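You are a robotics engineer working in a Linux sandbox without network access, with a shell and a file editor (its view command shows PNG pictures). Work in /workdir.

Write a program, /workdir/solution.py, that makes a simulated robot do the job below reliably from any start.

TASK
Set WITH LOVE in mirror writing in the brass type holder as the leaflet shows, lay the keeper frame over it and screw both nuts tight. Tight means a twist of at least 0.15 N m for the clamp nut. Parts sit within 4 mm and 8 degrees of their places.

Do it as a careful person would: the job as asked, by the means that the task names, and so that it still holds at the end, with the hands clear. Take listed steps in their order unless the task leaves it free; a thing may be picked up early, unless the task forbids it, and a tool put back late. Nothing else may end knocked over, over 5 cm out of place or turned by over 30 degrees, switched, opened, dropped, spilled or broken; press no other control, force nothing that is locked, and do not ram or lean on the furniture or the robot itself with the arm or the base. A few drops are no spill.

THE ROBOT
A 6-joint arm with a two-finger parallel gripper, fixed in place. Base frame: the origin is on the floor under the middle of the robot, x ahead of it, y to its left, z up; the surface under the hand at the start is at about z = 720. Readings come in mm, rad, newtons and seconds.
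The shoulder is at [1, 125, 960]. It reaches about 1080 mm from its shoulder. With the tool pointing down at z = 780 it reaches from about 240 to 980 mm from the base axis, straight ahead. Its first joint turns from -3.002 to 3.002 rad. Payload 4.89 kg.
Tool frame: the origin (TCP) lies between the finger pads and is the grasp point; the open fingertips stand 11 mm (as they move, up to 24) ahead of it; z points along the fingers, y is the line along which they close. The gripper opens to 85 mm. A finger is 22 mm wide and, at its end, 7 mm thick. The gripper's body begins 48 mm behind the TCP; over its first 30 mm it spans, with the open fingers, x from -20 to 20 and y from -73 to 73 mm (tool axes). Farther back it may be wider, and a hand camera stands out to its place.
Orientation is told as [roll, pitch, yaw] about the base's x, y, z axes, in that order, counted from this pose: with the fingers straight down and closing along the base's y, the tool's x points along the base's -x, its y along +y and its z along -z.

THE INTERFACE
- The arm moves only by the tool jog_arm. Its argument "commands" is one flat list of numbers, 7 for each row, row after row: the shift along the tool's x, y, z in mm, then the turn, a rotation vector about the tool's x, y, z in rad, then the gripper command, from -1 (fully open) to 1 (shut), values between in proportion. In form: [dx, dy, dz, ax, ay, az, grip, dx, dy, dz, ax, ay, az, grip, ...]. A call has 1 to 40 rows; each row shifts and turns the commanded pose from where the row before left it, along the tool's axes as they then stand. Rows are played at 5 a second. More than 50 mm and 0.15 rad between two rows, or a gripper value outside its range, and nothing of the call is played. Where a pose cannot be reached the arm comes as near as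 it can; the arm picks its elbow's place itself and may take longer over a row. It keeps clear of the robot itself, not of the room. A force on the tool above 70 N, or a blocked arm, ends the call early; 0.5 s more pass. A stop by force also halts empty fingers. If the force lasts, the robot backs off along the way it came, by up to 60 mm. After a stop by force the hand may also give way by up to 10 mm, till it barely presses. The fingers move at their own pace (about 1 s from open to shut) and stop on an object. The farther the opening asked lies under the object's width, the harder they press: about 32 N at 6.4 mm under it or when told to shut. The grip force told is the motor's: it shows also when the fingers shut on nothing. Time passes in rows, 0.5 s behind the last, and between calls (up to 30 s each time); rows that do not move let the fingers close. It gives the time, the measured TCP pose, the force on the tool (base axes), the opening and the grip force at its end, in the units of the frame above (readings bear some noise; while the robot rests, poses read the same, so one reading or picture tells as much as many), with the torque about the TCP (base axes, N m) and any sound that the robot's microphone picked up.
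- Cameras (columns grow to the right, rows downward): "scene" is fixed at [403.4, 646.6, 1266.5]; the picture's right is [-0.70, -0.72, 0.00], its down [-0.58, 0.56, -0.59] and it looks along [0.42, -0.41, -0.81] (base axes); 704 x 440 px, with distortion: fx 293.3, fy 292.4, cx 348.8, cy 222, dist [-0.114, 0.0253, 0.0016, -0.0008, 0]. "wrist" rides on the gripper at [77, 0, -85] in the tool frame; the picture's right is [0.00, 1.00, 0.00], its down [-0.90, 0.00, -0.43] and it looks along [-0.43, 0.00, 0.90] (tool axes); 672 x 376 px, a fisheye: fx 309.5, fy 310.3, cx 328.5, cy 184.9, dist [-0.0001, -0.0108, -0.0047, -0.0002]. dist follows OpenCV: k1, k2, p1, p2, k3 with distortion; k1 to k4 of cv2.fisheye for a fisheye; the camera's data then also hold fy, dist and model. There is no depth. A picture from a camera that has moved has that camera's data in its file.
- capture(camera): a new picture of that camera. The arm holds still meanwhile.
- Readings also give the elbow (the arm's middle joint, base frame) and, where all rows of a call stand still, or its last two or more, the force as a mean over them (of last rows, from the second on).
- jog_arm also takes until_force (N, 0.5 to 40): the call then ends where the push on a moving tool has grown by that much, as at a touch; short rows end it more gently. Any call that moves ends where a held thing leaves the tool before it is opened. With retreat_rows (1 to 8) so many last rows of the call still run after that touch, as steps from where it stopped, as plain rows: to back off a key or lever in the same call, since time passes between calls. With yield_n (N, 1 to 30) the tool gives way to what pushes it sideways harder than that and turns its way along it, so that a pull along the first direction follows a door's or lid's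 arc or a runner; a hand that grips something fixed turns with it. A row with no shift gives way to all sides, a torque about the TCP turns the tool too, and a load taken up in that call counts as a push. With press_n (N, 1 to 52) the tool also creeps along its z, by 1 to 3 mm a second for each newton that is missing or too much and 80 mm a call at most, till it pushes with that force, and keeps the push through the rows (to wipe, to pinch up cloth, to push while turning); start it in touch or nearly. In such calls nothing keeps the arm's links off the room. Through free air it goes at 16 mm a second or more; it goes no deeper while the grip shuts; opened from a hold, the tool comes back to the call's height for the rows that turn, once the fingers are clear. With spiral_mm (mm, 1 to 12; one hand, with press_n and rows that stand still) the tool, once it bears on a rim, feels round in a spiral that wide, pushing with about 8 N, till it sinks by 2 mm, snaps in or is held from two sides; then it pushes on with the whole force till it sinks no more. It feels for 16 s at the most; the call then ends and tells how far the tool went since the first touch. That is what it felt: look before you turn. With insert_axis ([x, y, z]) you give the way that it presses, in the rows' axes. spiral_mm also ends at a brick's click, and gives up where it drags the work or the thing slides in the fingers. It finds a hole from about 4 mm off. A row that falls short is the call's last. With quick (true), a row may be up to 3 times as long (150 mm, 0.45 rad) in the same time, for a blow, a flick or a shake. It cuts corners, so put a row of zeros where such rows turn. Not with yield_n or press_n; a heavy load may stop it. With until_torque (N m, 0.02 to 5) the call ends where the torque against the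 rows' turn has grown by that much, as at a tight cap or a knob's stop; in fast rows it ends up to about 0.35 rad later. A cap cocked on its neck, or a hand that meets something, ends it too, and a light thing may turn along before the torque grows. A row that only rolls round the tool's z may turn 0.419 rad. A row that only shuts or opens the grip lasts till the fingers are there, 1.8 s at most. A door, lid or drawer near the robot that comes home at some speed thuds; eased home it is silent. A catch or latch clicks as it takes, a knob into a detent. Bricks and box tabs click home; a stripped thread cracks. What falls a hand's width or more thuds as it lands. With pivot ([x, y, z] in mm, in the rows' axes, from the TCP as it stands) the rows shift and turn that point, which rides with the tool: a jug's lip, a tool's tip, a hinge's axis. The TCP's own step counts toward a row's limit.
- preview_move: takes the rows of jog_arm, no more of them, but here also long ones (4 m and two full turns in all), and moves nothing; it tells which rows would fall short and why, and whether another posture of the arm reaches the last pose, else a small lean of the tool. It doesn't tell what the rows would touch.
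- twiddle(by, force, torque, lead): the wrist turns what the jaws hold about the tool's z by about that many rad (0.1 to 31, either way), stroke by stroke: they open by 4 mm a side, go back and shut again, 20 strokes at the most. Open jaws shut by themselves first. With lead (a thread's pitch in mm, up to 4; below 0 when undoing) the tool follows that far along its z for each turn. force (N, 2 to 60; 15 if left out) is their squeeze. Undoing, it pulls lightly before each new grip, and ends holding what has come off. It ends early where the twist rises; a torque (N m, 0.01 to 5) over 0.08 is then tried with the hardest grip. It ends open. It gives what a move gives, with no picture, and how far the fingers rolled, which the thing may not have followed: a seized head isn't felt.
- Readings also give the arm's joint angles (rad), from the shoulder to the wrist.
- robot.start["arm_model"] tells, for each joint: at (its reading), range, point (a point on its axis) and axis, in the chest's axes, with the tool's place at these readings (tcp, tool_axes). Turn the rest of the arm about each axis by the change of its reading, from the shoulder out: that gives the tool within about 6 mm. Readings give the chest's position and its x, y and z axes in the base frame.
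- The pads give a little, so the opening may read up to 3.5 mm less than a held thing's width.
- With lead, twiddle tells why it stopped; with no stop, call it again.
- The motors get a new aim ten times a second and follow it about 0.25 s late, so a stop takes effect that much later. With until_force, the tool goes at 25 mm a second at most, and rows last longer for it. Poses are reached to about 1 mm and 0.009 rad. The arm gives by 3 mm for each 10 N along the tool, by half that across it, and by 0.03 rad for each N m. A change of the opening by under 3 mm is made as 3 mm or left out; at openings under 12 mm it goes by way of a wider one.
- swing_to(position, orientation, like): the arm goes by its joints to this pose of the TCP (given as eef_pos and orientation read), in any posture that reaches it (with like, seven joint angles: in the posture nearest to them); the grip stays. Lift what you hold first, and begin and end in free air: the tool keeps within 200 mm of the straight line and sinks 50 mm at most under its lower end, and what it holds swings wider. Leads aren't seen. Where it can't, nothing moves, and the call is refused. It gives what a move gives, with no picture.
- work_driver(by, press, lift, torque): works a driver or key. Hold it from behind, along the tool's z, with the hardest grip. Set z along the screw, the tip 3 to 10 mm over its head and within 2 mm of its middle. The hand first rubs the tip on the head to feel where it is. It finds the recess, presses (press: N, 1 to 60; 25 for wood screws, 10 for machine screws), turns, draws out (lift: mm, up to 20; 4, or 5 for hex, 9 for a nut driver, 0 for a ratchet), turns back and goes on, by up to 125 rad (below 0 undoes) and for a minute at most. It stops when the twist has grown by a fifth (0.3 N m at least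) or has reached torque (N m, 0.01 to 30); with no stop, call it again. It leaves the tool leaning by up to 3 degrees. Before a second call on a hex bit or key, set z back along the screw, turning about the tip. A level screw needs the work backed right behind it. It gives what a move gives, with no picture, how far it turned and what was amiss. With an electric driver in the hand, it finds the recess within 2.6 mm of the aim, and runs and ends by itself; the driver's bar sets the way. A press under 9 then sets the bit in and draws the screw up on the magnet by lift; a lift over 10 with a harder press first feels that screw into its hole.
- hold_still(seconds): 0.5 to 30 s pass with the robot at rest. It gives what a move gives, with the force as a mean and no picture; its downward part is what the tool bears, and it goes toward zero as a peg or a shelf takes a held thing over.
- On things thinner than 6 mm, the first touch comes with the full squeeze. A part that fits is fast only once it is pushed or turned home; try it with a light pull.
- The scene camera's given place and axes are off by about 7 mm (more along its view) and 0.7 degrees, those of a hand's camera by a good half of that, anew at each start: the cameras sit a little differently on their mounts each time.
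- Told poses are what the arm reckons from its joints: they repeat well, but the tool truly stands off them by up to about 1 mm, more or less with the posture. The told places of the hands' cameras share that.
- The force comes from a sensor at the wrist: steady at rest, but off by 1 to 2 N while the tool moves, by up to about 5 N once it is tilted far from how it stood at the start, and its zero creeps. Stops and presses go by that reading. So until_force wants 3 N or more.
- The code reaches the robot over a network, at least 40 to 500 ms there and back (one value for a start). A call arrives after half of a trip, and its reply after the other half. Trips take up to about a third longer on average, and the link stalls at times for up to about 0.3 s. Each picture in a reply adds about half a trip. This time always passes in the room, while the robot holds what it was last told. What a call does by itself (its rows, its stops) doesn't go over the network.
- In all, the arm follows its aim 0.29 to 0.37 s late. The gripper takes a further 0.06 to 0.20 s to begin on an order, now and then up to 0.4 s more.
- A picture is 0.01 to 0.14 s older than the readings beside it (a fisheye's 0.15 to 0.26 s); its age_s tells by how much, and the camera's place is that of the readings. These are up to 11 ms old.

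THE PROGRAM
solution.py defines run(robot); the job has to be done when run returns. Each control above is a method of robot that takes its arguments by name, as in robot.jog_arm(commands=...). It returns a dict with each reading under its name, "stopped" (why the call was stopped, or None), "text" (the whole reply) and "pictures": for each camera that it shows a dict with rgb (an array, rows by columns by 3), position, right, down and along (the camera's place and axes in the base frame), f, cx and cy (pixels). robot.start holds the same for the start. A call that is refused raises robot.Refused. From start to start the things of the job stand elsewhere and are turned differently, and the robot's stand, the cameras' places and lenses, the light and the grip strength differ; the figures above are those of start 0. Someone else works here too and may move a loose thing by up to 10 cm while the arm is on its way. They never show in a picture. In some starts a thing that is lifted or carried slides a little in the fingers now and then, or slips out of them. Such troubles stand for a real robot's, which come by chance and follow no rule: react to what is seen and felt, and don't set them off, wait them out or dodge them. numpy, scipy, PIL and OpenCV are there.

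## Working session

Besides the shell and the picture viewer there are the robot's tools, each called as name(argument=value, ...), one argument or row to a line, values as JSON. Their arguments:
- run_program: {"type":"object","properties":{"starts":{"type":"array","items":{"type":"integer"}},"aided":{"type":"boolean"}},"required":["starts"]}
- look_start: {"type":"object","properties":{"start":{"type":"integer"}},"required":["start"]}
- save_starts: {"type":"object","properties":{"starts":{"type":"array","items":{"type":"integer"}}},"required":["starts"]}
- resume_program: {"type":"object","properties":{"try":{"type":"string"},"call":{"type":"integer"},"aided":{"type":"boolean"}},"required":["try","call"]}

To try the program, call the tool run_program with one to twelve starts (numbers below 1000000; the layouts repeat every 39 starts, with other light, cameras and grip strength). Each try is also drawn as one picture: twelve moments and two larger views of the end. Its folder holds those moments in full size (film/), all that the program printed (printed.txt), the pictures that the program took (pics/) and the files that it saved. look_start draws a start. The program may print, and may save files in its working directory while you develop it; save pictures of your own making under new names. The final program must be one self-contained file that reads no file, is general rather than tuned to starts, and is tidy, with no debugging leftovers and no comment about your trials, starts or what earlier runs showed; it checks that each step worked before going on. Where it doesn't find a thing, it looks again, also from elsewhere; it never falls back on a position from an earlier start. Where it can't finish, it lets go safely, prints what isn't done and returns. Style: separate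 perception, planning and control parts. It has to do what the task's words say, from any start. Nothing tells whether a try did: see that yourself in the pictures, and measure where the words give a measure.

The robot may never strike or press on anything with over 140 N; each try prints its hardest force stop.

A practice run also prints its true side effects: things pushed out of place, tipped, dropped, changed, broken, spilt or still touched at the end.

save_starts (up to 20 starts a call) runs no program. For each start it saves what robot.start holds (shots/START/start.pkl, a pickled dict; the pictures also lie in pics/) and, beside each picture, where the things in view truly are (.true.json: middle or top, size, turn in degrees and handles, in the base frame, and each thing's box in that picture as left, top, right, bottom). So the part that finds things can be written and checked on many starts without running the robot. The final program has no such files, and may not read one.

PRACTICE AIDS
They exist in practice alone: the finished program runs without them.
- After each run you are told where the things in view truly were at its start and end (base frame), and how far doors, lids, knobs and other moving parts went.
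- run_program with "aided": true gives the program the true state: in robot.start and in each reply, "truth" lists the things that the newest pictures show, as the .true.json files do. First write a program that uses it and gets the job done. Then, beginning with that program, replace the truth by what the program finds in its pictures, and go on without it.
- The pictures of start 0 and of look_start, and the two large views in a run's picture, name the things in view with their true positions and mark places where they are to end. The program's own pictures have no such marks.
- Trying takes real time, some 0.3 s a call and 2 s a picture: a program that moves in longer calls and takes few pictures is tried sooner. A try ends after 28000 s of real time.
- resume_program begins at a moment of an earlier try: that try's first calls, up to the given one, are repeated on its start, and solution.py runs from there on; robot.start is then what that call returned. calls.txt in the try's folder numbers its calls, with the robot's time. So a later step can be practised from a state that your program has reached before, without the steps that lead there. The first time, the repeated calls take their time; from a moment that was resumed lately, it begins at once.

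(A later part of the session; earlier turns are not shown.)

run_program(
  starts=[5,6,13,18,19,21,23,32,33,34,35,12],
  aided=true,
)

```text
start 5: the program ran to its end; ended at 56 s after 35 calls; force stops 0; side effects: none; picture: runs/006_start5/film.png
truly, at the start (base frame, mm): letter w slug middle [701.0, 449.0, 741.0], turned 148.0 degrees; letter i slug middle [702.0, 310.0, 732.0], turned -36.0 degrees; letter t slug middle [732.0, 418.0, 741.0], turned -97.0 degrees; letter h slug middle [525.0, 725.0, 741.0], turned -69.0 degrees; spacer slug middle [824.0, 322.0, 738.0], turned -89.0 degrees; letter l slug middle [583.0, 474.0, 741.0], turned 96.0 degrees; letter o slug middle [532.0, 542.0, 741.0], turned -16.0 degrees; letter v slug middle [817.0, 417.0, 741.0], turned -132.0 degrees; letter e slug middle [655.0, 510.0, 741.0], turned 110.0 degrees; keeper frame middle [817.0, 605.0, 742.0], turned -45.0 degrees; clamp nut middle [654.0, 711.0, 749.0], turned -45.0 degrees; clamp nut middle [923.0, 442.0, 749.0], turned -45.0 degrees
truly, at the end (base frame, mm): letter w slug middle [701.0, 449.0, 741.0], turned 148.0 degrees; letter i slug middle [702.0, 310.0, 732.0], turned -36.0 degrees; letter t slug middle [732.0, 418.0, 741.0], turned -97.0 degrees; letter h slug middle [525.0, 725.0, 741.0], turned -69.0 degrees; spacer slug middle [824.0, 322.0, 738.0], turned -89.0 degrees; letter l slug middle [583.0, 474.0, 741.0], turned 96.0 degrees; letter o slug middle [532.0, 542.0, 741.0], turned -16.0 degrees; letter v slug middle [817.0, 417.0, 741.0], turned -132.0 degrees; letter e slug middle [655.0, 510.0, 741.0], turned 110.0 degrees; keeper frame middle [817.0, 605.0, 742.0], turned -45.0 degrees; clamp nut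 middle [654.0, 711.0, 749.0], turned -45.0 degrees; clamp nut middle [923.0, 442.0, 749.0], turned -45.0 degrees; type holder middle [739.0, 527.0, 745.0], turned -45.0 degrees; type kit board middle [746.0, 534.0, 733.0], turned -45.0 degrees; letter n slug middle [626.0, 626.0, 741.0], turned -45.0 degrees; foil type leaflet middle [935.0, 723.0, 853.0], turned -45.0 degrees

start 6: the program ran to its end; ended at 60 s after 35 calls; force stops 0; side effects: none; picture: runs/006_start6/film.png
truly, at the start (base frame, mm): letter w slug middle [738.0, 157.0, 737.0], turned 172.0 degrees; letter i slug middle [641.0, 311.0, 741.0], turned 37.0 degrees; letter t slug middle [496.0, 449.0, 741.0], turned 177.0 degrees; letter h slug middle [447.0, 615.0, 731.0], turned -150.0 degrees; spacer slug middle [888.0, 222.0, 738.0], turned 105.0 degrees; letter l slug middle [546.0, 546.0, 741.0], turned 22.0 degrees; letter o slug middle [626.0, 423.0, 741.0], turned -150.0 degrees; letter v slug middle [765.0, 195.0, 741.0], turned 155.0 degrees; letter e slug middle [880.0, 148.0, 731.0], turned 111.0 degrees; keeper frame middle [781.0, 499.0, 742.0], turned -45.0 degrees; clamp nut middle [618.0, 605.0, 749.0], turned -45.0 degrees; clamp nut middle [887.0, 336.0, 749.0], turned -45.0 degrees; letter k slug middle [509.0, 509.0, 741.0], turned -45.0 degrees; letter n slug middle [590.0, 520.0, 741.0], turned -45.0 degrees; type holder middle [703.0, 421.0, 745.0], turned -45.0 degrees
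truly, at the end (base frame, mm): letter w slug middle [738.0, 157.0, 737.0], turned 172.0 degrees; letter i slug middle [641.0, 311.0, 741.0], turned 37.0 degrees; letter t slug middle [496.0, 449.0, 741.0], turned 177.0 degrees; letter h slug middle [447.0, 615.0, 731.0], turned -150.0 degrees; spacer slug middle [888.0, 222.0, 738.0], turned 105.0 degrees; letter l slug middle [546.0, 546.0, 741.0], turned 22.0 degrees; letter o slug middle [626.0, 423.0, 741.0], turned -150.0 degrees; letter v slug middle [765.0, 195.0, 741.0], turned 155.0 degrees; letter e slug middle [880.0, 148.0, 731.0], turned 111.0 degrees; keeper frame middle [781.0, 499.0, 742.0], turned -45.0 degrees; clamp nut middle [618.0, 605.0, 749.0], turned -45.0 degrees; clamp nut middle [887.0, 336.0, 749.0], turned -45.0 degrees; type holder middle [703.0, 421.0, 745.0], turned -45.0 degrees; type kit board middle [710.0, 428.0, 733.0], turned -45.0 degrees; foil type leaflet middle [900.0, 617.0, 853.0], turned -45.0 degrees; letter n slug middle [590.0, 520.0, 741.0], turned -45.0 degrees

start 13: the program ran to its end; ended at 71 s after 42 calls; force stops 0; side effects: none; picture: runs/006_start13/film.png
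truly, at the start (base frame, mm): letter w slug middle [688.0, 313.0, 741.0], turned 54.0 degrees; letter i slug middle [614.0, 337.0, 731.0], turned 55.0 degrees; letter t slug middle [722.0, 359.0, 741.0], turned -174.0 degrees; letter h slug middle [468.0, 704.0, 731.0], turned 48.0 degrees; spacer slug middle [782.0, 252.0, 738.0], turned -25.0 degrees; letter l slug middle [471.0, 494.0, 736.0], turned 123.0 degrees; letter o slug middle [634.0, 434.0, 741.0], turned 81.0 degrees; letter v slug middle [829.0, 174.0, 736.0], turned -109.0 degrees; letter e slug middle [742.0, 219.0, 731.0], turned -122.0 degrees; keeper frame middle [781.0, 569.0, 742.0], turned -45.0 degrees; clamp nut middle [619.0, 675.0, 749.0], turned -45.0 degrees; clamp nut middle [887.0, 407.0, 749.0], turned -45.0 degrees; letter k slug middle [509.0, 580.0, 741.0], turned -45.0 degrees; type holder middle [704.0, 491.0, 745.0], turned -45.0 degrees; letter n slug middle [590.0, 590.0, 741.0], turned -45.0 degrees; type kit board middle [711.0, 499.0, 733.0], turned -45.0 degrees
truly, at the end (base frame, mm): letter w slug middle [688.0, 313.0, 741.0], turned 54.0 degrees; letter i slug middle [614.0, 337.0, 731.0], turned 55.0 degrees; letter t slug middle [722.0, 359.0, 741.0], turned -174.0 degrees; letter h slug middle [468.0, 704.0, 731.0], turned 48.0 degrees; spacer slug middle [782.0, 252.0, 738.0], turned -25.0 degrees; letter l slug middle [471.0, 494.0, 736.0], turned 123.0 degrees; letter o slug middle [634.0, 434.0, 741.0], turned 81.0 degrees; letter v slug middle [829.0, 174.0, 736.0], turned -109.0 degrees; letter e slug middle [742.0, 219.0, 731.0], turned -122.0 degrees; keeper frame middle [781.0, 569.0, 742.0], turned -45.0 degrees; clamp nut middle [619.0, 675.0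, 749.0], turned -45.0 degrees; clamp nut middle [887.0, 407.0, 749.0], turned -45.0 degrees; type holder middle [704.0, 491.0, 745.0], turned -45.0 degrees; type kit board middle [711.0, 499.0, 733.0], turned -45.0 degrees

start 18: the program ran to its end; ended at 66 s after 42 calls; force stops 0; side effects: none; picture: runs/006_start18/film.png
truly, at the start (base frame, mm): letter w slug middle [468.0, 345.0, 731.0], turned 3.0 degrees; letter i slug middle [611.0, 323.0, 741.0], turned -102.0 degrees; letter t slug middle [520.0, 411.0, 741.0], turned -113.0 degrees; letter h slug middle [585.0, 280.0, 741.0], turned -81.0 degrees; spacer slug middle [636.0, 234.0, 738.0], turned -158.0 degrees; letter l slug middle [481.0, 453.0, 741.0], turned -34.0 degrees; letter o slug middle [320.0, 633.0, 732.0], turned -145.0 degrees; letter v slug middle [706.0, 157.0, 741.0], turned 142.0 degrees; letter e slug middle [761.0, 212.0, 741.0], turned 162.0 degrees; keeper frame middle [675.0, 534.0, 742.0], turned -45.0 degrees; clamp nut middle [512.0, 640.0, 749.0], turned -45.0 degrees; clamp nut middle [781.0, 372.0, 749.0], turned -45.0 degrees; letter k slug middle [403.0, 545.0, 741.0], turned -45.0 degrees; letter n slug middle [484.0, 555.0, 741.0], turned -45.0 degrees; type holder middle [597.0, 456.0, 745.0], turned -45.0 degrees; type kit board middle [604.0, 463.0, 733.0], turned -45.0 degrees
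truly, at the end (base frame, mm): letter w slug middle [468.0, 345.0, 731.0], turned 3.0 degrees; letter i slug middle [611.0, 323.0, 741.0], turned -102.0 degrees; letter t slug middle [520.0, 411.0, 741.0], turned -113.0 degrees; letter h slug middle [585.0, 280.0, 741.0], turned -81.0 degrees; spacer slug middle [636.0, 234.0, 738.0], turned -158.0 degrees; letter l slug middle [481.0, 453.0, 741.0], turned -34.0 degrees; letter o slug middle [320.0, 633.0, 732.0], turned -145.0 degrees; letter v slug middle [706.0, 157.0, 741.0], turned 142.0 degrees; letter e slug middle [761.0, 212.0, 741.0], turned 162.0 degrees; keeper frame middle [675.0, 534.0, 742.0], turned -45.0 degrees; clamp nut middle [512.0, 640.0, 749.0], turned -45.0 degrees; clamp nut middle [781.0, 372.0, 749.0], turned -45.0 degrees; letter k slug middle [403.0, 545.0, 741.0], turned -45.0 degrees; letter n slug middle [484.0, 555.0, 741.0], turned -45.0 degrees; mold kit board middle [345.0, 543.0, 520.0], turned -45.0 degrees; type holder middle [597.0, 456.0, 745.0], turned -45.0 degrees

start 19: the program ran to its end; ended at 59 s after 35 calls; force stops 0; side effects: none; picture: runs/006_start19/film.png
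truly, at the start (base frame, mm): letter w slug middle [707.0, 195.0, 737.0], turned 0.0 degrees; letter i slug middle [548.0, 336.0, 741.0], turned -163.0 degrees; letter t slug middle [340.0, 404.0, 731.0], turned 160.0 degrees; letter h slug middle [418.0, 424.0, 741.0], turned 119.0 degrees; spacer slug middle [457.0, 339.0, 738.0], turned 100.0 degrees; letter l slug middle [463.0, 439.0, 741.0], turned -167.0 degrees; letter o slug middle [268.0, 521.0, 741.0], turned -154.0 degrees; letter v slug middle [586.0, 255.0, 741.0], turned -10.0 degrees; letter e slug middle [414.0, 326.0, 731.0], turned 176.0 degrees; keeper frame middle [604.0, 534.0, 742.0], turned -45.0 degrees; clamp nut middle [442.0, 640.0, 749.0], turned -45.0 degrees; clamp nut middle [710.0, 372.0, 749.0], turned -45.0 degrees; type holder middle [527.0, 456.0, 745.0], turned -45.0 degrees; type kit board middle [534.0, 463.0, 733.0], turned -45.0 degrees
truly, at the end (base frame, mm): letter w slug middle [707.0, 195.0, 737.0], turned 0.0 degrees; letter i slug middle [548.0, 336.0, 741.0], turned -163.0 degrees; letter t slug middle [340.0, 404.0, 731.0], turned 160.0 degrees; letter h slug middle [418.0, 424.0, 741.0], turned 119.0 degrees; spacer slug middle [457.0, 339.0, 738.0], turned 100.0 degrees; letter l slug middle [463.0, 439.0, 741.0], turned -167.0 degrees; letter o slug middle [268.0, 521.0, 741.0], turned -154.0 degrees; letter v slug middle [586.0, 255.0, 741.0], turned -10.0 degrees; letter e slug middle [414.0, 326.0, 731.0], turned 176.0 degrees; keeper frame middle [604.0, 534.0, 742.0], turned -45.0 degrees; clamp nut middle [710.0, 372.0, 749.0], turned -45.0 degrees; type holder middle [527.0, 456.0, 745.0], turned -45.0 degrees; type kit board middle [534.0, 463.0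, 733.0], turned -45.0 degrees; letter n slug middle [413.0, 555.0, 741.0], turned -45.0 degrees; letter k slug middle [332.0, 545.0, 741.0], turned -45.0 degrees; foil type leaflet middle [723.0, 653.0, 853.0], turned -45.0 degrees

start 21: the program ran to its end; ended at 85 s after 42 calls; force stops 0; side effects: none; picture: runs/006_start21/film.png
truly, at the start (base frame, mm): letter w slug middle [617.0, 276.0, 737.0], turned 105.0 degrees; letter i slug middle [394.0, 556.0, 741.0], turned -3.0 degrees; letter t slug middle [336.0, 689.0, 741.0], turned -57.0 degrees; letter h slug middle [250.0, 716.0, 732.0], turned 38.0 degrees; spacer slug middle [573.0, 371.0, 738.0], turned -98.0 degrees; letter l slug middle [457.0, 559.0, 741.0], turned 51.0 degrees; letter o slug middle [465.0, 474.0, 741.0], turned 107.0 degrees; letter v slug middle [586.0, 450.0, 741.0], turned 5.0 degrees; letter e slug middle [514.0, 441.0, 741.0], turned 29.0 degrees; keeper frame middle [640.0, 640.0, 742.0], turned -45.0 degrees; clamp nut middle [746.0, 477.0, 749.0], turned -45.0 degrees; letter k slug middle [368.0, 651.0, 741.0], turned -45.0 degrees; letter n slug middle [449.0, 661.0, 741.0], turned -45.0 degrees; type holder middle [562.0, 562.0, 745.0], turned -45.0 degrees
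truly, at the end (base frame, mm): letter w slug middle [617.0, 276.0, 737.0], turned 105.0 degrees; letter i slug middle [394.0, 556.0, 741.0], turned -3.0 degrees; letter t slug middle [336.0, 689.0, 741.0], turned -57.0 degrees; letter h slug middle [178.0, 776.0, 732.0], turned 35.0 degrees; spacer slug middle [573.0, 371.0, 738.0], turned -98.0 degrees; letter l slug middle [457.0, 559.0, 741.0], turned 51.0 degrees; letter o slug middle [465.0, 474.0, 741.0], turned 107.0 degrees; letter v slug middle [586.0, 450.0, 741.0], turned 5.0 degrees; letter e slug middle [514.0, 441.0, 741.0], turned 29.0 degrees; keeper frame middle [640.0, 640.0, 742.0], turned -45.0 degrees; clamp nut middle [477.0, 746.0, 749.0], turned -45.0 degrees; clamp nut middle [746.0, 477.0, 749.0], turned -45.0 degrees; type holder middle [562.0, 562.0, 745.0], turned -45.0 degrees; type kit board middle [569.0, 569.0, 733.0], turned -45.0 degrees; letter n slug middle [449.0, 661.0, 741.0], turned -45.0 degrees; letter k slug middle [368.0, 651.0, 741.0], turned -45.0 degrees

start 23: the program ran to its end; ended at 97 s after 49 calls; force stops 0; side effects: none; picture: runs/006_start23/film.png
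truly, at the start (base frame, mm): letter w slug middle [505.0, 389.0, 741.0], turned 87.0 degrees; letter i slug middle [540.0, 429.0, 741.0], turned 145.0 degrees; letter t slug middle [305.0, 505.0, 727.0], turned -136.0 degrees; letter h slug middle [405.0, 415.0, 736.0], turned -25.0 degrees; spacer slug middle [714.0, 263.0, 738.0], turned 86.0 degrees; letter l slug middle [490.0, 330.0, 731.0], turned 110.0 degrees; letter o slug middle [279.0, 597.0, 732.0], turned 30.0 degrees; letter v slug middle [595.0, 275.0, 741.0], turned -101.0 degrees; letter e slug middle [603.0, 339.0, 741.0], turned 3.0 degrees; keeper frame middle [675.0, 534.0, 742.0], turned -45.0 degrees; clamp nut middle [513.0, 640.0, 749.0], turned -45.0 degrees; clamp nut middle [781.0, 371.0, 749.0], turned -45.0 degrees; letter k slug middle [403.0, 544.0, 741.0], turned -45.0 degrees; letter n slug middle [484.0, 555.0, 741.0], turned -45.0 degrees; type holder middle [598.0, 456.0, 745.0], turned -45.0 degrees
truly, at the end (base frame, mm): letter w slug middle [505.0, 389.0, 741.0], turned 87.0 degrees; letter i slug middle [540.0, 429.0, 741.0], turned 145.0 degrees; letter t slug middle [305.0, 505.0, 727.0], turned -136.0 degrees; letter h slug middle [405.0, 415.0, 736.0], turned -25.0 degrees; spacer slug middle [714.0, 263.0, 738.0], turned 86.0 degrees; letter l slug middle [490.0, 330.0, 731.0], turned 110.0 degrees; letter o slug middle [279.0, 597.0, 732.0], turned 30.0 degrees; letter v slug middle [595.0, 275.0, 741.0], turned -101.0 degrees; letter e slug middle [603.0, 339.0, 741.0], turned 3.0 degrees; keeper frame middle [675.0, 534.0, 742.0], turned -45.0 degrees; clamp nut middle [513.0, 640.0, 749.0], turned -45.0 degrees; clamp nut middle [781.0, 371.0, 749.0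], turned -45.0 degrees; letter k slug middle [403.0, 544.0, 741.0], turned -45.0 degrees; letter n slug middle [484.0, 555.0, 741.0], turned -45.0 degrees; mold base plate middle [338.0, 536.0, 527.0], turned -45.0 degrees; mold kit board middle [345.0, 543.0, 520.0], turned -45.0 degrees

start 32: the program ran to its end; ended at 84 s after 42 calls; force stops 0; side effects: none; picture: runs/006_start32/film.png
truly, at the start (base frame, mm): letter w slug middle [610.0, 203.0, 731.0], turned 31.0 degrees; letter i slug middle [571.0, 250.0, 731.0], turned 141.0 degrees; letter t slug middle [461.0, 346.0, 731.0], turned -146.0 degrees; letter h slug middle [346.0, 654.0, 731.0], turned -143.0 degrees; spacer slug middle [527.0, 290.0, 723.0], turned -99.0 degrees; letter l slug middle [507.0, 449.0, 741.0], turned -128.0 degrees; letter o slug middle [372.0, 430.0, 729.0], turned 34.0 degrees; letter v slug middle [768.0, 170.0, 728.0], turned -11.0 degrees; letter e slug middle [467.0, 402.0, 741.0], turned 82.0 degrees; keeper frame middle [675.0, 534.0, 742.0], turned -45.0 degrees; clamp nut middle [513.0, 640.0, 749.0], turned -45.0 degrees; clamp nut middle [781.0, 371.0, 749.0], turned -45.0 degrees; letter k slug middle [403.0, 544.0, 741.0], turned -45.0 degrees; letter n slug middle [484.0, 555.0, 741.0], turned -45.0 degrees
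truly, at the end (base frame, mm): letter w slug middle [610.0, 203.0, 731.0], turned 31.0 degrees; letter i slug middle [571.0, 250.0, 731.0], turned 141.0 degrees; letter t slug middle [461.0, 346.0, 731.0], turned -146.0 degrees; letter h slug middle [346.0, 654.0, 731.0], turned -143.0 degrees; spacer slug middle [527.0, 290.0, 723.0], turned -99.0 degrees; letter l slug middle [507.0, 449.0, 741.0], turned -128.0 degrees; letter o slug middle [372.0, 430.0, 729.0], turned 34.0 degrees; letter v slug middle [768.0, 170.0, 728.0], turned -11.0 degrees; letter e slug middle [467.0, 402.0, 741.0], turned 82.0 degrees; keeper frame middle [675.0, 534.0, 742.0], turned -45.0 degrees; clamp nut middle [513.0, 640.0, 749.0], turned -45.0 degrees; clamp nut middle [781.0, 371.0, 749.0], turned -45.0 degrees; type holder middle [598.0, 456.0, 745.0], turned -45.0 degrees; type kit board middle [605.0, 463.0, 733.0], turned -45.0 degrees

start 33: the program ran to its end; ended at 78 s after 42 calls; force stops 0; side effects: none; picture: runs/006_start33/film.png
truly, at the start (base frame, mm): letter w slug middle [480.0, 421.0, 741.0], turned 174.0 degrees; letter i slug middle [566.0, 186.0, 724.0], turned -134.0 degrees; letter t slug middle [343.0, 456.0, 741.0], turned -95.0 degrees; letter h slug middle [453.0, 458.0, 741.0], turned 168.0 degrees; spacer slug middle [537.0, 211.0, 728.0], turned -3.0 degrees; letter l slug middle [506.0, 362.0, 741.0], turned -36.0 degrees; letter o slug middle [354.0, 542.0, 741.0], turned 21.0 degrees; letter v slug middle [586.0, 301.0, 741.0], turned 178.0 degrees; letter e slug middle [757.0, 76.0, 732.0], turned 25.0 degrees; keeper frame middle [675.0, 463.0, 742.0], turned -45.0 degrees; clamp nut middle [513.0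, 569.0, 749.0], turned -45.0 degrees; clamp nut middle [781.0, 301.0, 749.0], turned -45.0 degrees
truly, at the end (base frame, mm): letter w slug middle [480.0, 421.0, 741.0], turned 174.0 degrees; letter i slug middle [566.0, 186.0, 724.0], turned -134.0 degrees; letter t slug middle [343.0, 456.0, 741.0], turned -95.0 degrees; letter h slug middle [453.0, 458.0, 741.0], turned 168.0 degrees; spacer slug middle [537.0, 211.0, 728.0], turned -3.0 degrees; letter l slug middle [506.0, 362.0, 741.0], turned -36.0 degrees; letter o slug middle [354.0, 542.0, 741.0], turned 21.0 degrees; letter v slug middle [586.0, 301.0, 741.0], turned 178.0 degrees; letter e slug middle [757.0, 76.0, 732.0], turned 25.0 degrees; keeper frame middle [675.0, 463.0, 742.0], turned -45.0 degrees; clamp nut middle [513.0, 569.0, 749.0], turned -45.0 degrees; clamp nut middle [781.0, 301.0, 749.0], turned -45.0 degrees; type holder middle [598.0, 385.0, 745.0], turned -45.0 degrees; type kit board middle [605.0, 392.0, 733.0], turned -45.0 degrees

start 34: the program ran to its end; ended at 68 s after 42 calls; force stops 0; side effects: none; picture: runs/006_start34/film.png
truly, at the start (base frame, mm): letter w slug middle [823.0, 147.0, 731.0], turned 144.0 degrees; letter i slug middle [677.0, 224.0, 731.0], turned -150.0 degrees; letter t slug middle [432.0, 641.0, 741.0], turned 172.0 degrees; letter h slug middle [570.0, 466.0, 741.0], turned 125.0 degrees; spacer slug middle [619.0, 321.0, 738.0], turned 140.0 degrees; letter l slug middle [597.0, 427.0, 741.0], turned -21.0 degrees; letter o slug middle [439.0, 450.0, 729.0], turned -153.0 degrees; letter v slug middle [624.0, 257.0, 731.0], turned 71.0 degrees; letter e slug middle [549.0, 400.0, 741.0], turned -10.0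 degrees; keeper frame middle [746.0, 534.0, 742.0], turned -45.0 degrees; clamp nut middle [583.0, 640.0, 749.0], turned -45.0 degrees; clamp nut middle [852.0, 372.0, 749.0], turned -45.0 degrees
truly, at the end (base frame, mm): letter w slug middle [823.0, 147.0, 731.0], turned 144.0 degrees; letter i slug middle [677.0, 224.0, 731.0], turned -150.0 degrees; letter t slug middle [432.0, 641.0, 741.0], turned 172.0 degrees; letter h slug middle [570.0, 466.0, 741.0], turned 125.0 degrees; spacer slug middle [619.0, 321.0, 738.0], turned 140.0 degrees; letter l slug middle [597.0, 427.0, 741.0], turned -21.0 degrees; letter o slug middle [439.0, 450.0, 729.0], turned -153.0 degrees; letter v slug middle [624.0, 257.0, 731.0], turned 71.0 degrees; letter e slug middle [549.0, 400.0, 741.0], turned -10.0 degrees; keeper frame middle [746.0, 534.0, 742.0], turned -45.0 degrees; clamp nut middle [583.0, 640.0, 749.0], turned -45.0 degrees; clamp nut middle [852.0, 372.0, 749.0], turned -45.0 degrees; letter k slug middle [474.0, 545.0, 741.0], turned -45.0 degrees; letter n slug middle [555.0, 555.0, 741.0], turned -45.0 degrees; type holder middle [668.0, 456.0, 745.0], turned -45.0 degrees; type kit board middle [675.0, 463.0, 733.0], turned -45.0 degrees

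start 35: the program ran to its end; ended at 84 s after 42 calls; force stops 0; side effects: none; picture: runs/006_start35/film.png
truly, at the start (base frame, mm): letter w slug middle [571.0, 388.0, 741.0], turned -82.0 degrees; letter i slug middle [450.0, 473.0, 741.0], turned -113.0 degrees; letter t slug middle [284.0, 598.0, 727.0], turned -139.0 degrees; letter h slug middle [396.0, 494.0, 736.0], turned -73.0 degrees; spacer slug middle [573.0, 452.0, 738.0], turned -43.0 degrees; letter l slug middle [520.0, 462.0, 741.0], turned -122.0 degrees; letter o slug middle [409.0, 693.0, 741.0], turned -127.0 degrees; letter v slug middle [463.0, 556.0, 741.0], turned 37.0 degrees; letter e slug middle [712.0, 315.0, 741.0], turned -174.0 degrees; keeper frame middle [640.0, 640.0, 742.0], turned -45.0 degrees; clamp nut middle [477.0, 746.0, 749.0], turned -45.0 degrees; clamp nut middle [746.0, 477.0, 749.0], turned -45.0 degrees; type holder middle [562.0, 562.0, 745.0], turned -45.0 degrees; type kit board middle [569.0, 569.0, 733.0], turned -45.0 degrees
truly, at the end (base frame, mm): letter w slug middle [571.0, 388.0, 741.0], turned -82.0 degrees; letter i slug middle [450.0, 473.0, 741.0], turned -113.0 degrees; letter t slug middle [284.0, 598.0, 727.0], turned -139.0 degrees; letter h slug middle [396.0, 494.0, 736.0], turned -73.0 degrees; spacer slug middle [573.0, 452.0, 738.0], turned -43.0 degrees; letter l slug middle [520.0, 462.0, 741.0], turned -122.0 degrees; letter o slug middle [409.0, 693.0, 741.0], turned -127.0 degrees; letter v slug middle [463.0, 556.0, 741.0], turned 37.0 degrees; letter e slug middle [712.0, 315.0, 741.0], turned -174.0 degrees; keeper frame middle [640.0, 640.0, 742.0], turned -45.0 degrees; clamp nut middle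 [477.0, 746.0, 749.0], turned -45.0 degrees; clamp nut middle [746.0, 477.0, 749.0], turned -45.0 degrees; type holder middle [562.0, 562.0, 745.0], turned -45.0 degrees; type kit board middle [569.0, 569.0, 733.0], turned -45.0 degrees; letter n slug middle [449.0, 661.0, 741.0], turned -45.0 degrees; letter k slug middle [368.0, 651.0, 741.0], turned -45.0 degrees

start 12: the program ran to its end; ended at 53 s after 35 calls; force stops 0; side effects: none; picture: runs/006_start12/film.png
truly, at the start (base frame, mm): letter w slug middle [663.0, 317.0, 741.0], turned 56.0 degrees; letter i slug middle [496.0, 317.0, 724.0], turned 46.0 degrees; letter t slug middle [613.0, 250.0, 741.0], turned -62.0 degrees; letter h slug middle [525.0, 426.0, 741.0], turned -48.0 degrees; spacer slug middle [692.0, 255.0, 738.0], turned -111.0 degrees; letter l slug middle [432.0, 443.0, 741.0], turned 90.0 degrees; letter o slug middle [343.0, 524.0, 741.0], turned -97.0 degrees; letter v slug middle [547.0, 301.0, 741.0], turned -139.0 degrees; letter e slug middle [721.0, 172.0, 741.0], turned 62.0 degrees; keeper frame middle [711.0, 499.0, 742.0], turned -45.0 degrees; clamp nut middle [548.0, 605.0, 749.0], turned -45.0 degrees; clamp nut middle [817.0, 336.0, 749.0], turned -45.0 degrees; letter k slug middle [438.0, 509.0, 741.0], turned -45.0 degrees
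truly, at the end (base frame, mm): letter w slug middle [663.0, 317.0, 741.0], turned 56.0 degrees; letter i slug middle [496.0, 317.0, 724.0], turned 46.0 degrees; letter t slug middle [613.0, 250.0, 741.0], turned -62.0 degrees; letter h slug middle [525.0, 426.0, 741.0], turned -48.0 degrees; spacer slug middle [692.0, 255.0, 738.0], turned -111.0 degrees; letter l slug middle [432.0, 443.0, 741.0], turned 90.0 degrees; letter o slug middle [343.0, 524.0, 741.0], turned -97.0 degrees; letter v slug middle [547.0, 301.0, 741.0], turned -139.0 degrees; letter e slug middle [721.0, 172.0, 741.0], turned 62.0 degrees; keeper frame middle [711.0, 499.0, 742.0], turned -45.0 degrees; clamp nut middle [548.0, 605.0, 749.0], turned -45.0 degrees; clamp nut middle [817.0, 336.0, 749.0], turned -45.0 degrees; type holder middle [633.0, 421.0, 745.0], turned -45.0 degrees; type kit board middle [640.0, 428.0, 733.0], turned -45.0 degrees; letter n slug middle [520.0, 520.0, 741.0], turned -45.0 degrees; letter k slug middle [438.0, 509.0, 741.0], turned -45.0 degrees
```

```bash
cd /workdir; ls runs
```

```text
002_start1
004_start0
005_start0
006_start12
006_start13
006_start18
006_start19
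006_start21
006_start23
006_start32
006_start33
006_start34
006_start35
006_start5
006_start6
```

```bash
cd /workdir
python3 - <<'E'
import pickle,cv2,numpy as np
S=[5,6,13,18,19,21,23,32,33,34,35,12]
D={s:pickle.load(open(f'runs/006_start{s}/data.pkl','rb')) for s in S}
ims=[D[s][7+(i%3-1)]['pic']['rgb'][...,::-1] for i,s in enumerate(S)]
cv2.imwrite('v.png',np.vstack([np.hstack(ims[k:k+3]) for k in range(0,12,3)]))
ims=[cv2.resize(l['pic']['rgb'][135:235,280:380,::-1],None,fx=2,fy=2,interpolation=cv2.INTER_CUBIC) for s in S for l in D[s][10:]]
ims+=[ims[0]*0]*(-len(ims)%9)
cv2.imwrite('v2.png',np.vstack([np.hstack(ims[k:k+9]) for k in range(0,len(ims),9)]))
E
```

```text
(no output)
```

View /workdir/v.png

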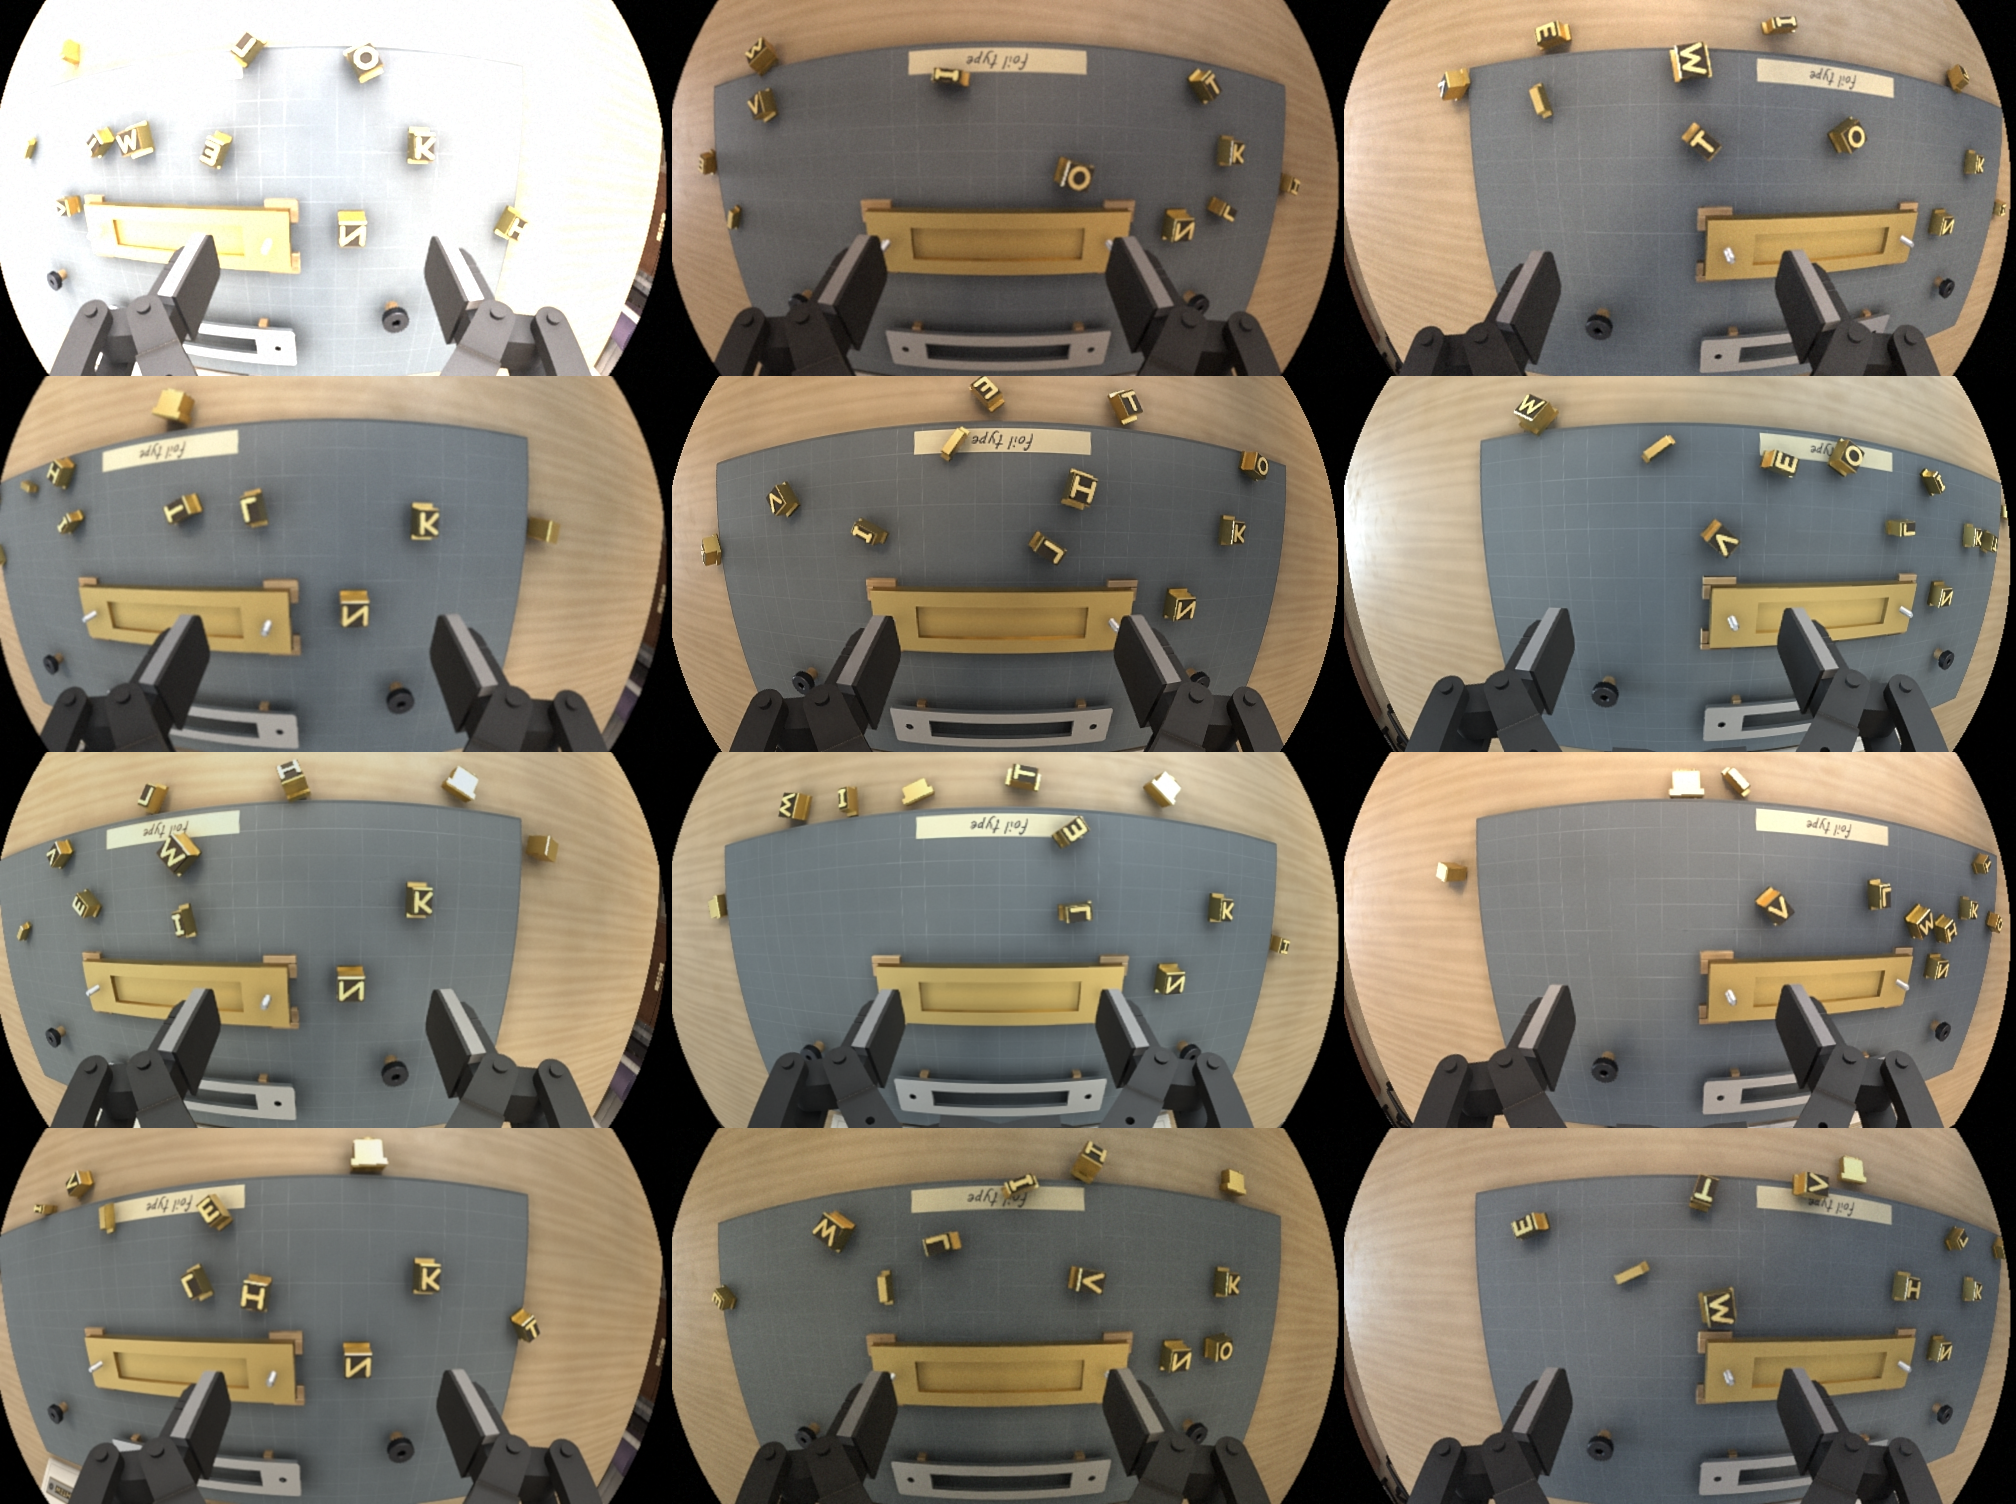

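View /workdir/v2.png

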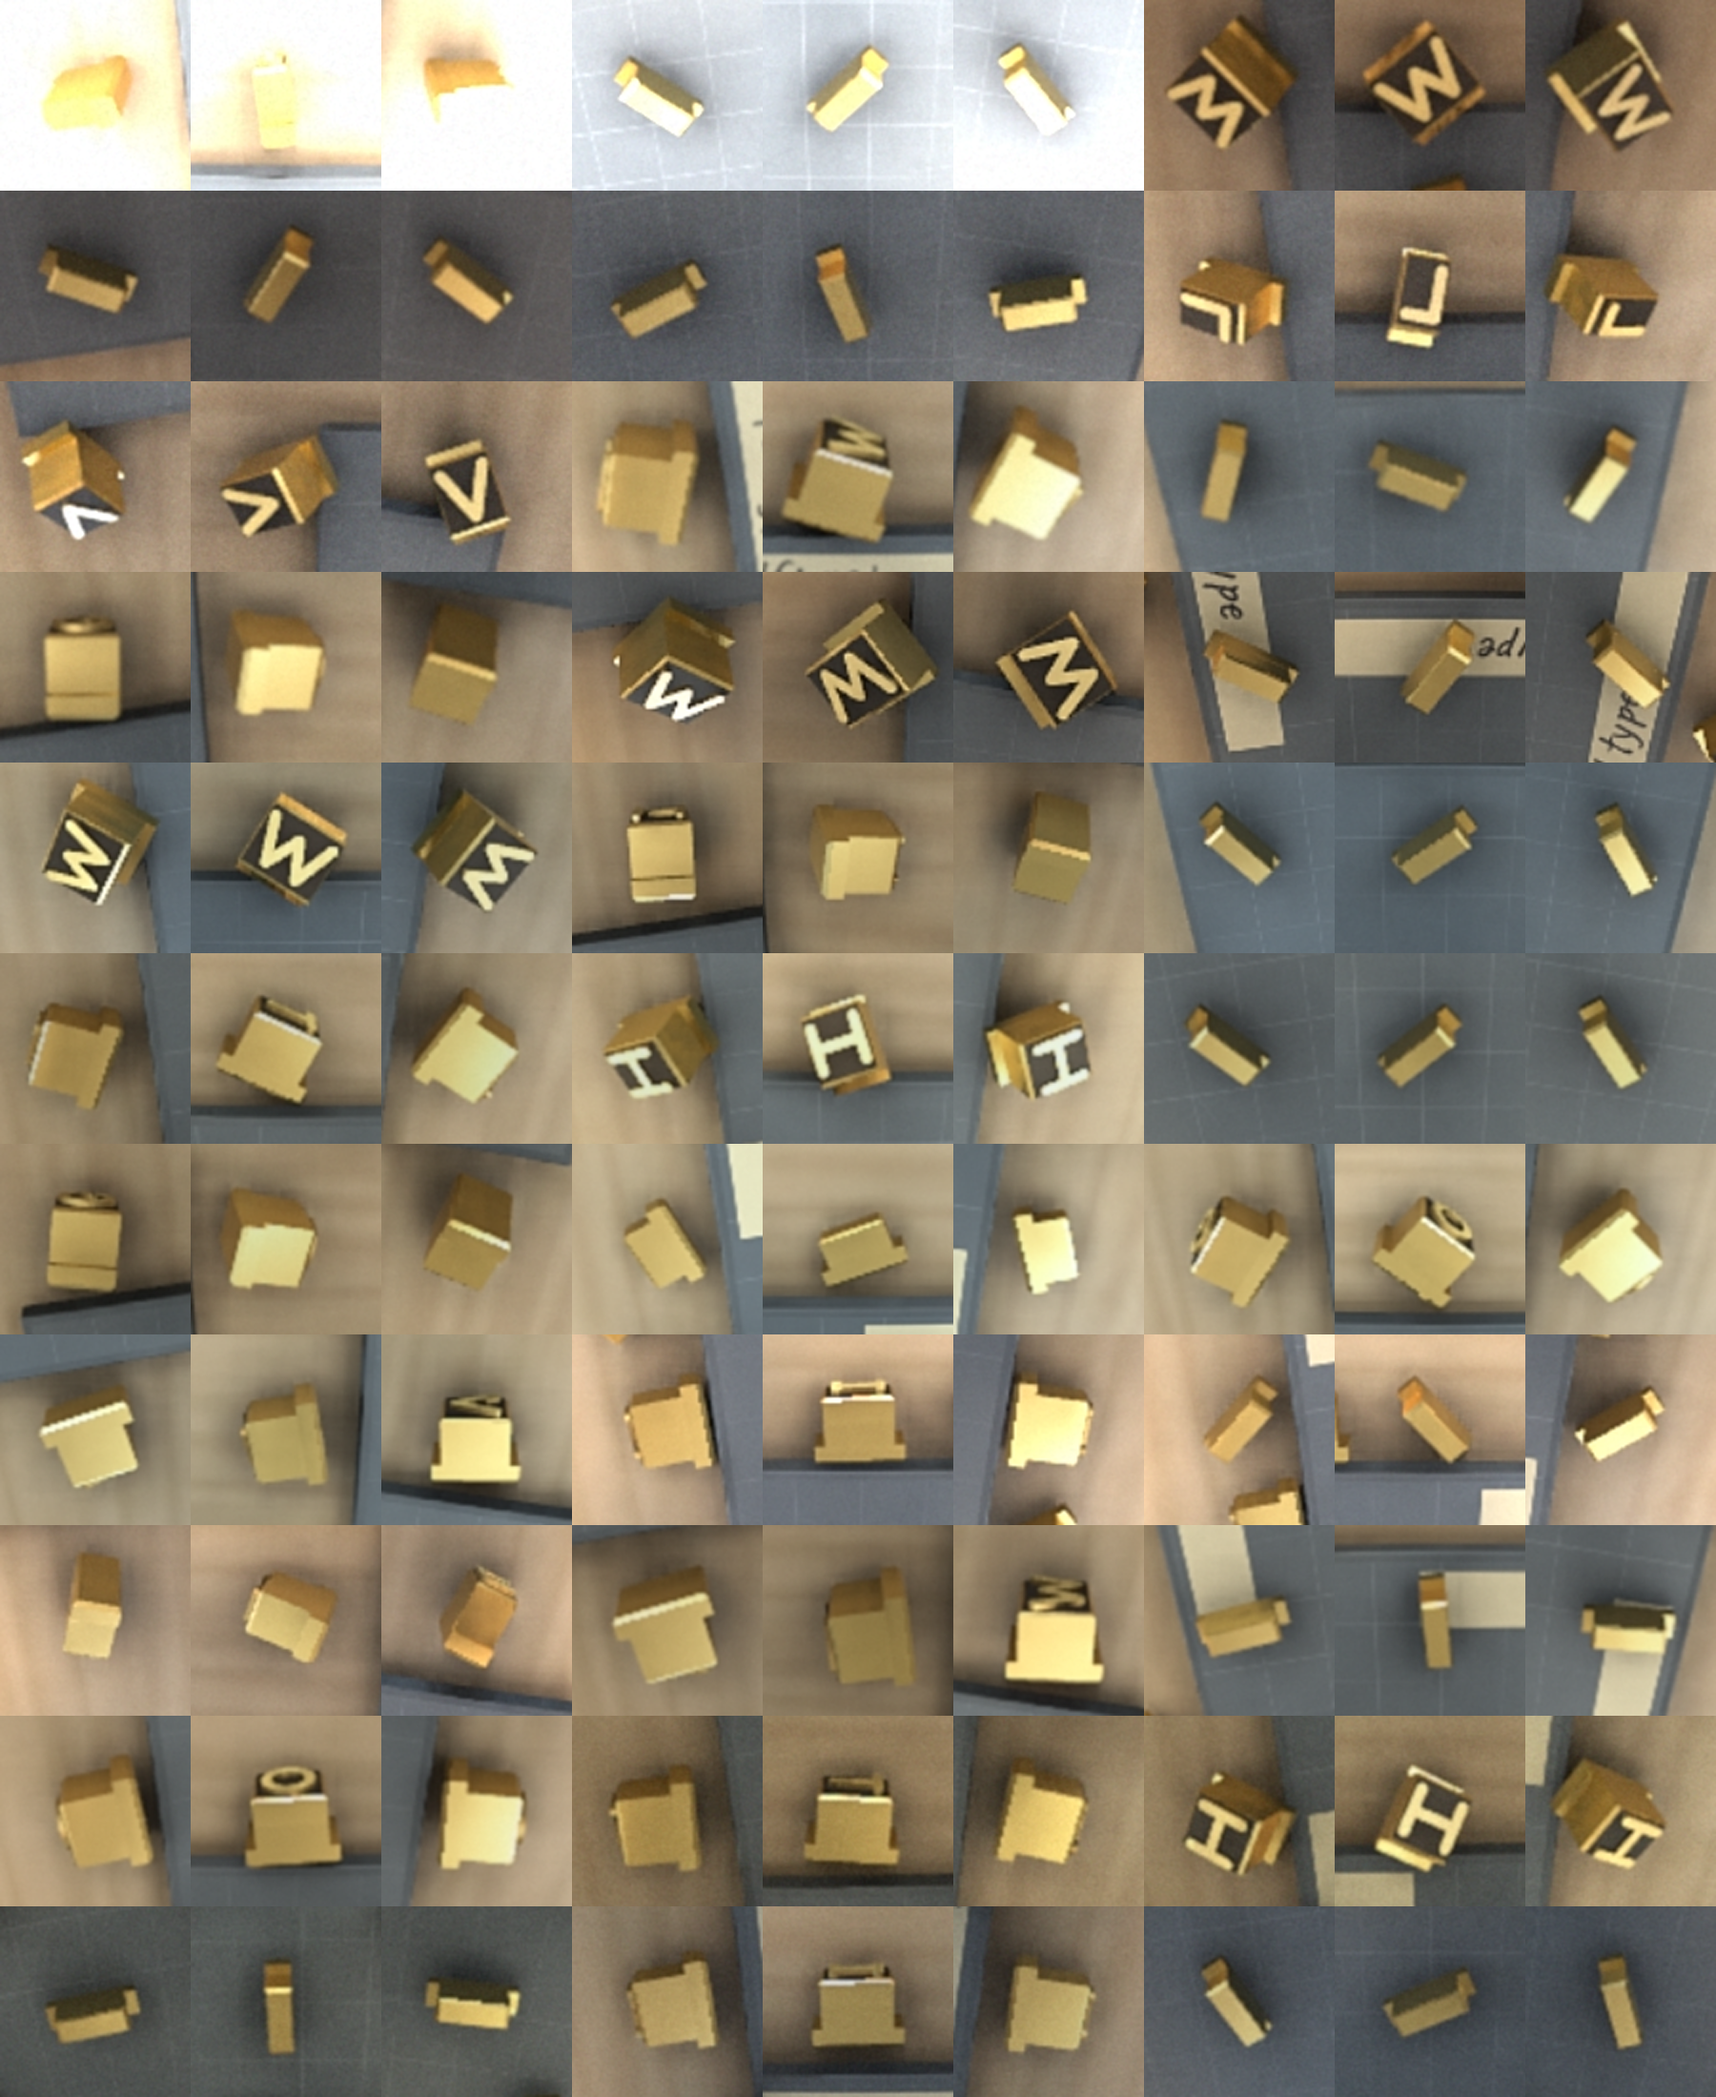

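```bash
cd /workdir; python3 - <<'E'
import pickle,cv2,numpy as np
S=[5,6,13,18,19,21,23,32,33,34,35,12]
D={s:pickle.load(open(f'runs/006_start{s}/data.pkl','rb')) for s in S}
A=[l['pic']['rgb'][135:235,280:380] for s in S for l in D[s][10:]]
sel=[0,2,4,6,15,21,23,29,32,45,57,59,63,66,68,75,84,93]
def f(im):
    L=np.log(cv2.GaussianBlur(im.astype(np.float32),(0,0),.7)+8)
    y=L[...,1]-L[...,2]; r=L[...,0]-L[...,1]
    g=lambda a:cv2.applyColorMap(np.clip(a*255,0,255).astype(np.uint8),cv2.COLORMAP_TURBO)
    return cv2.resize(np.hstack([im[...,::-1],g((y+.15)/1.2),g((r+.1)/.6)]),None,fx=1.8,fy=1.8,interpolation=cv2.INTER_NEAREST)
ims=[f(A[i]) for i in sel]
cv2.imwrite('v.png',np.vstack([np.hstack(ims[k:k+3]) for k in range(0,18,3)]))
E
```

```text
(no output)
```

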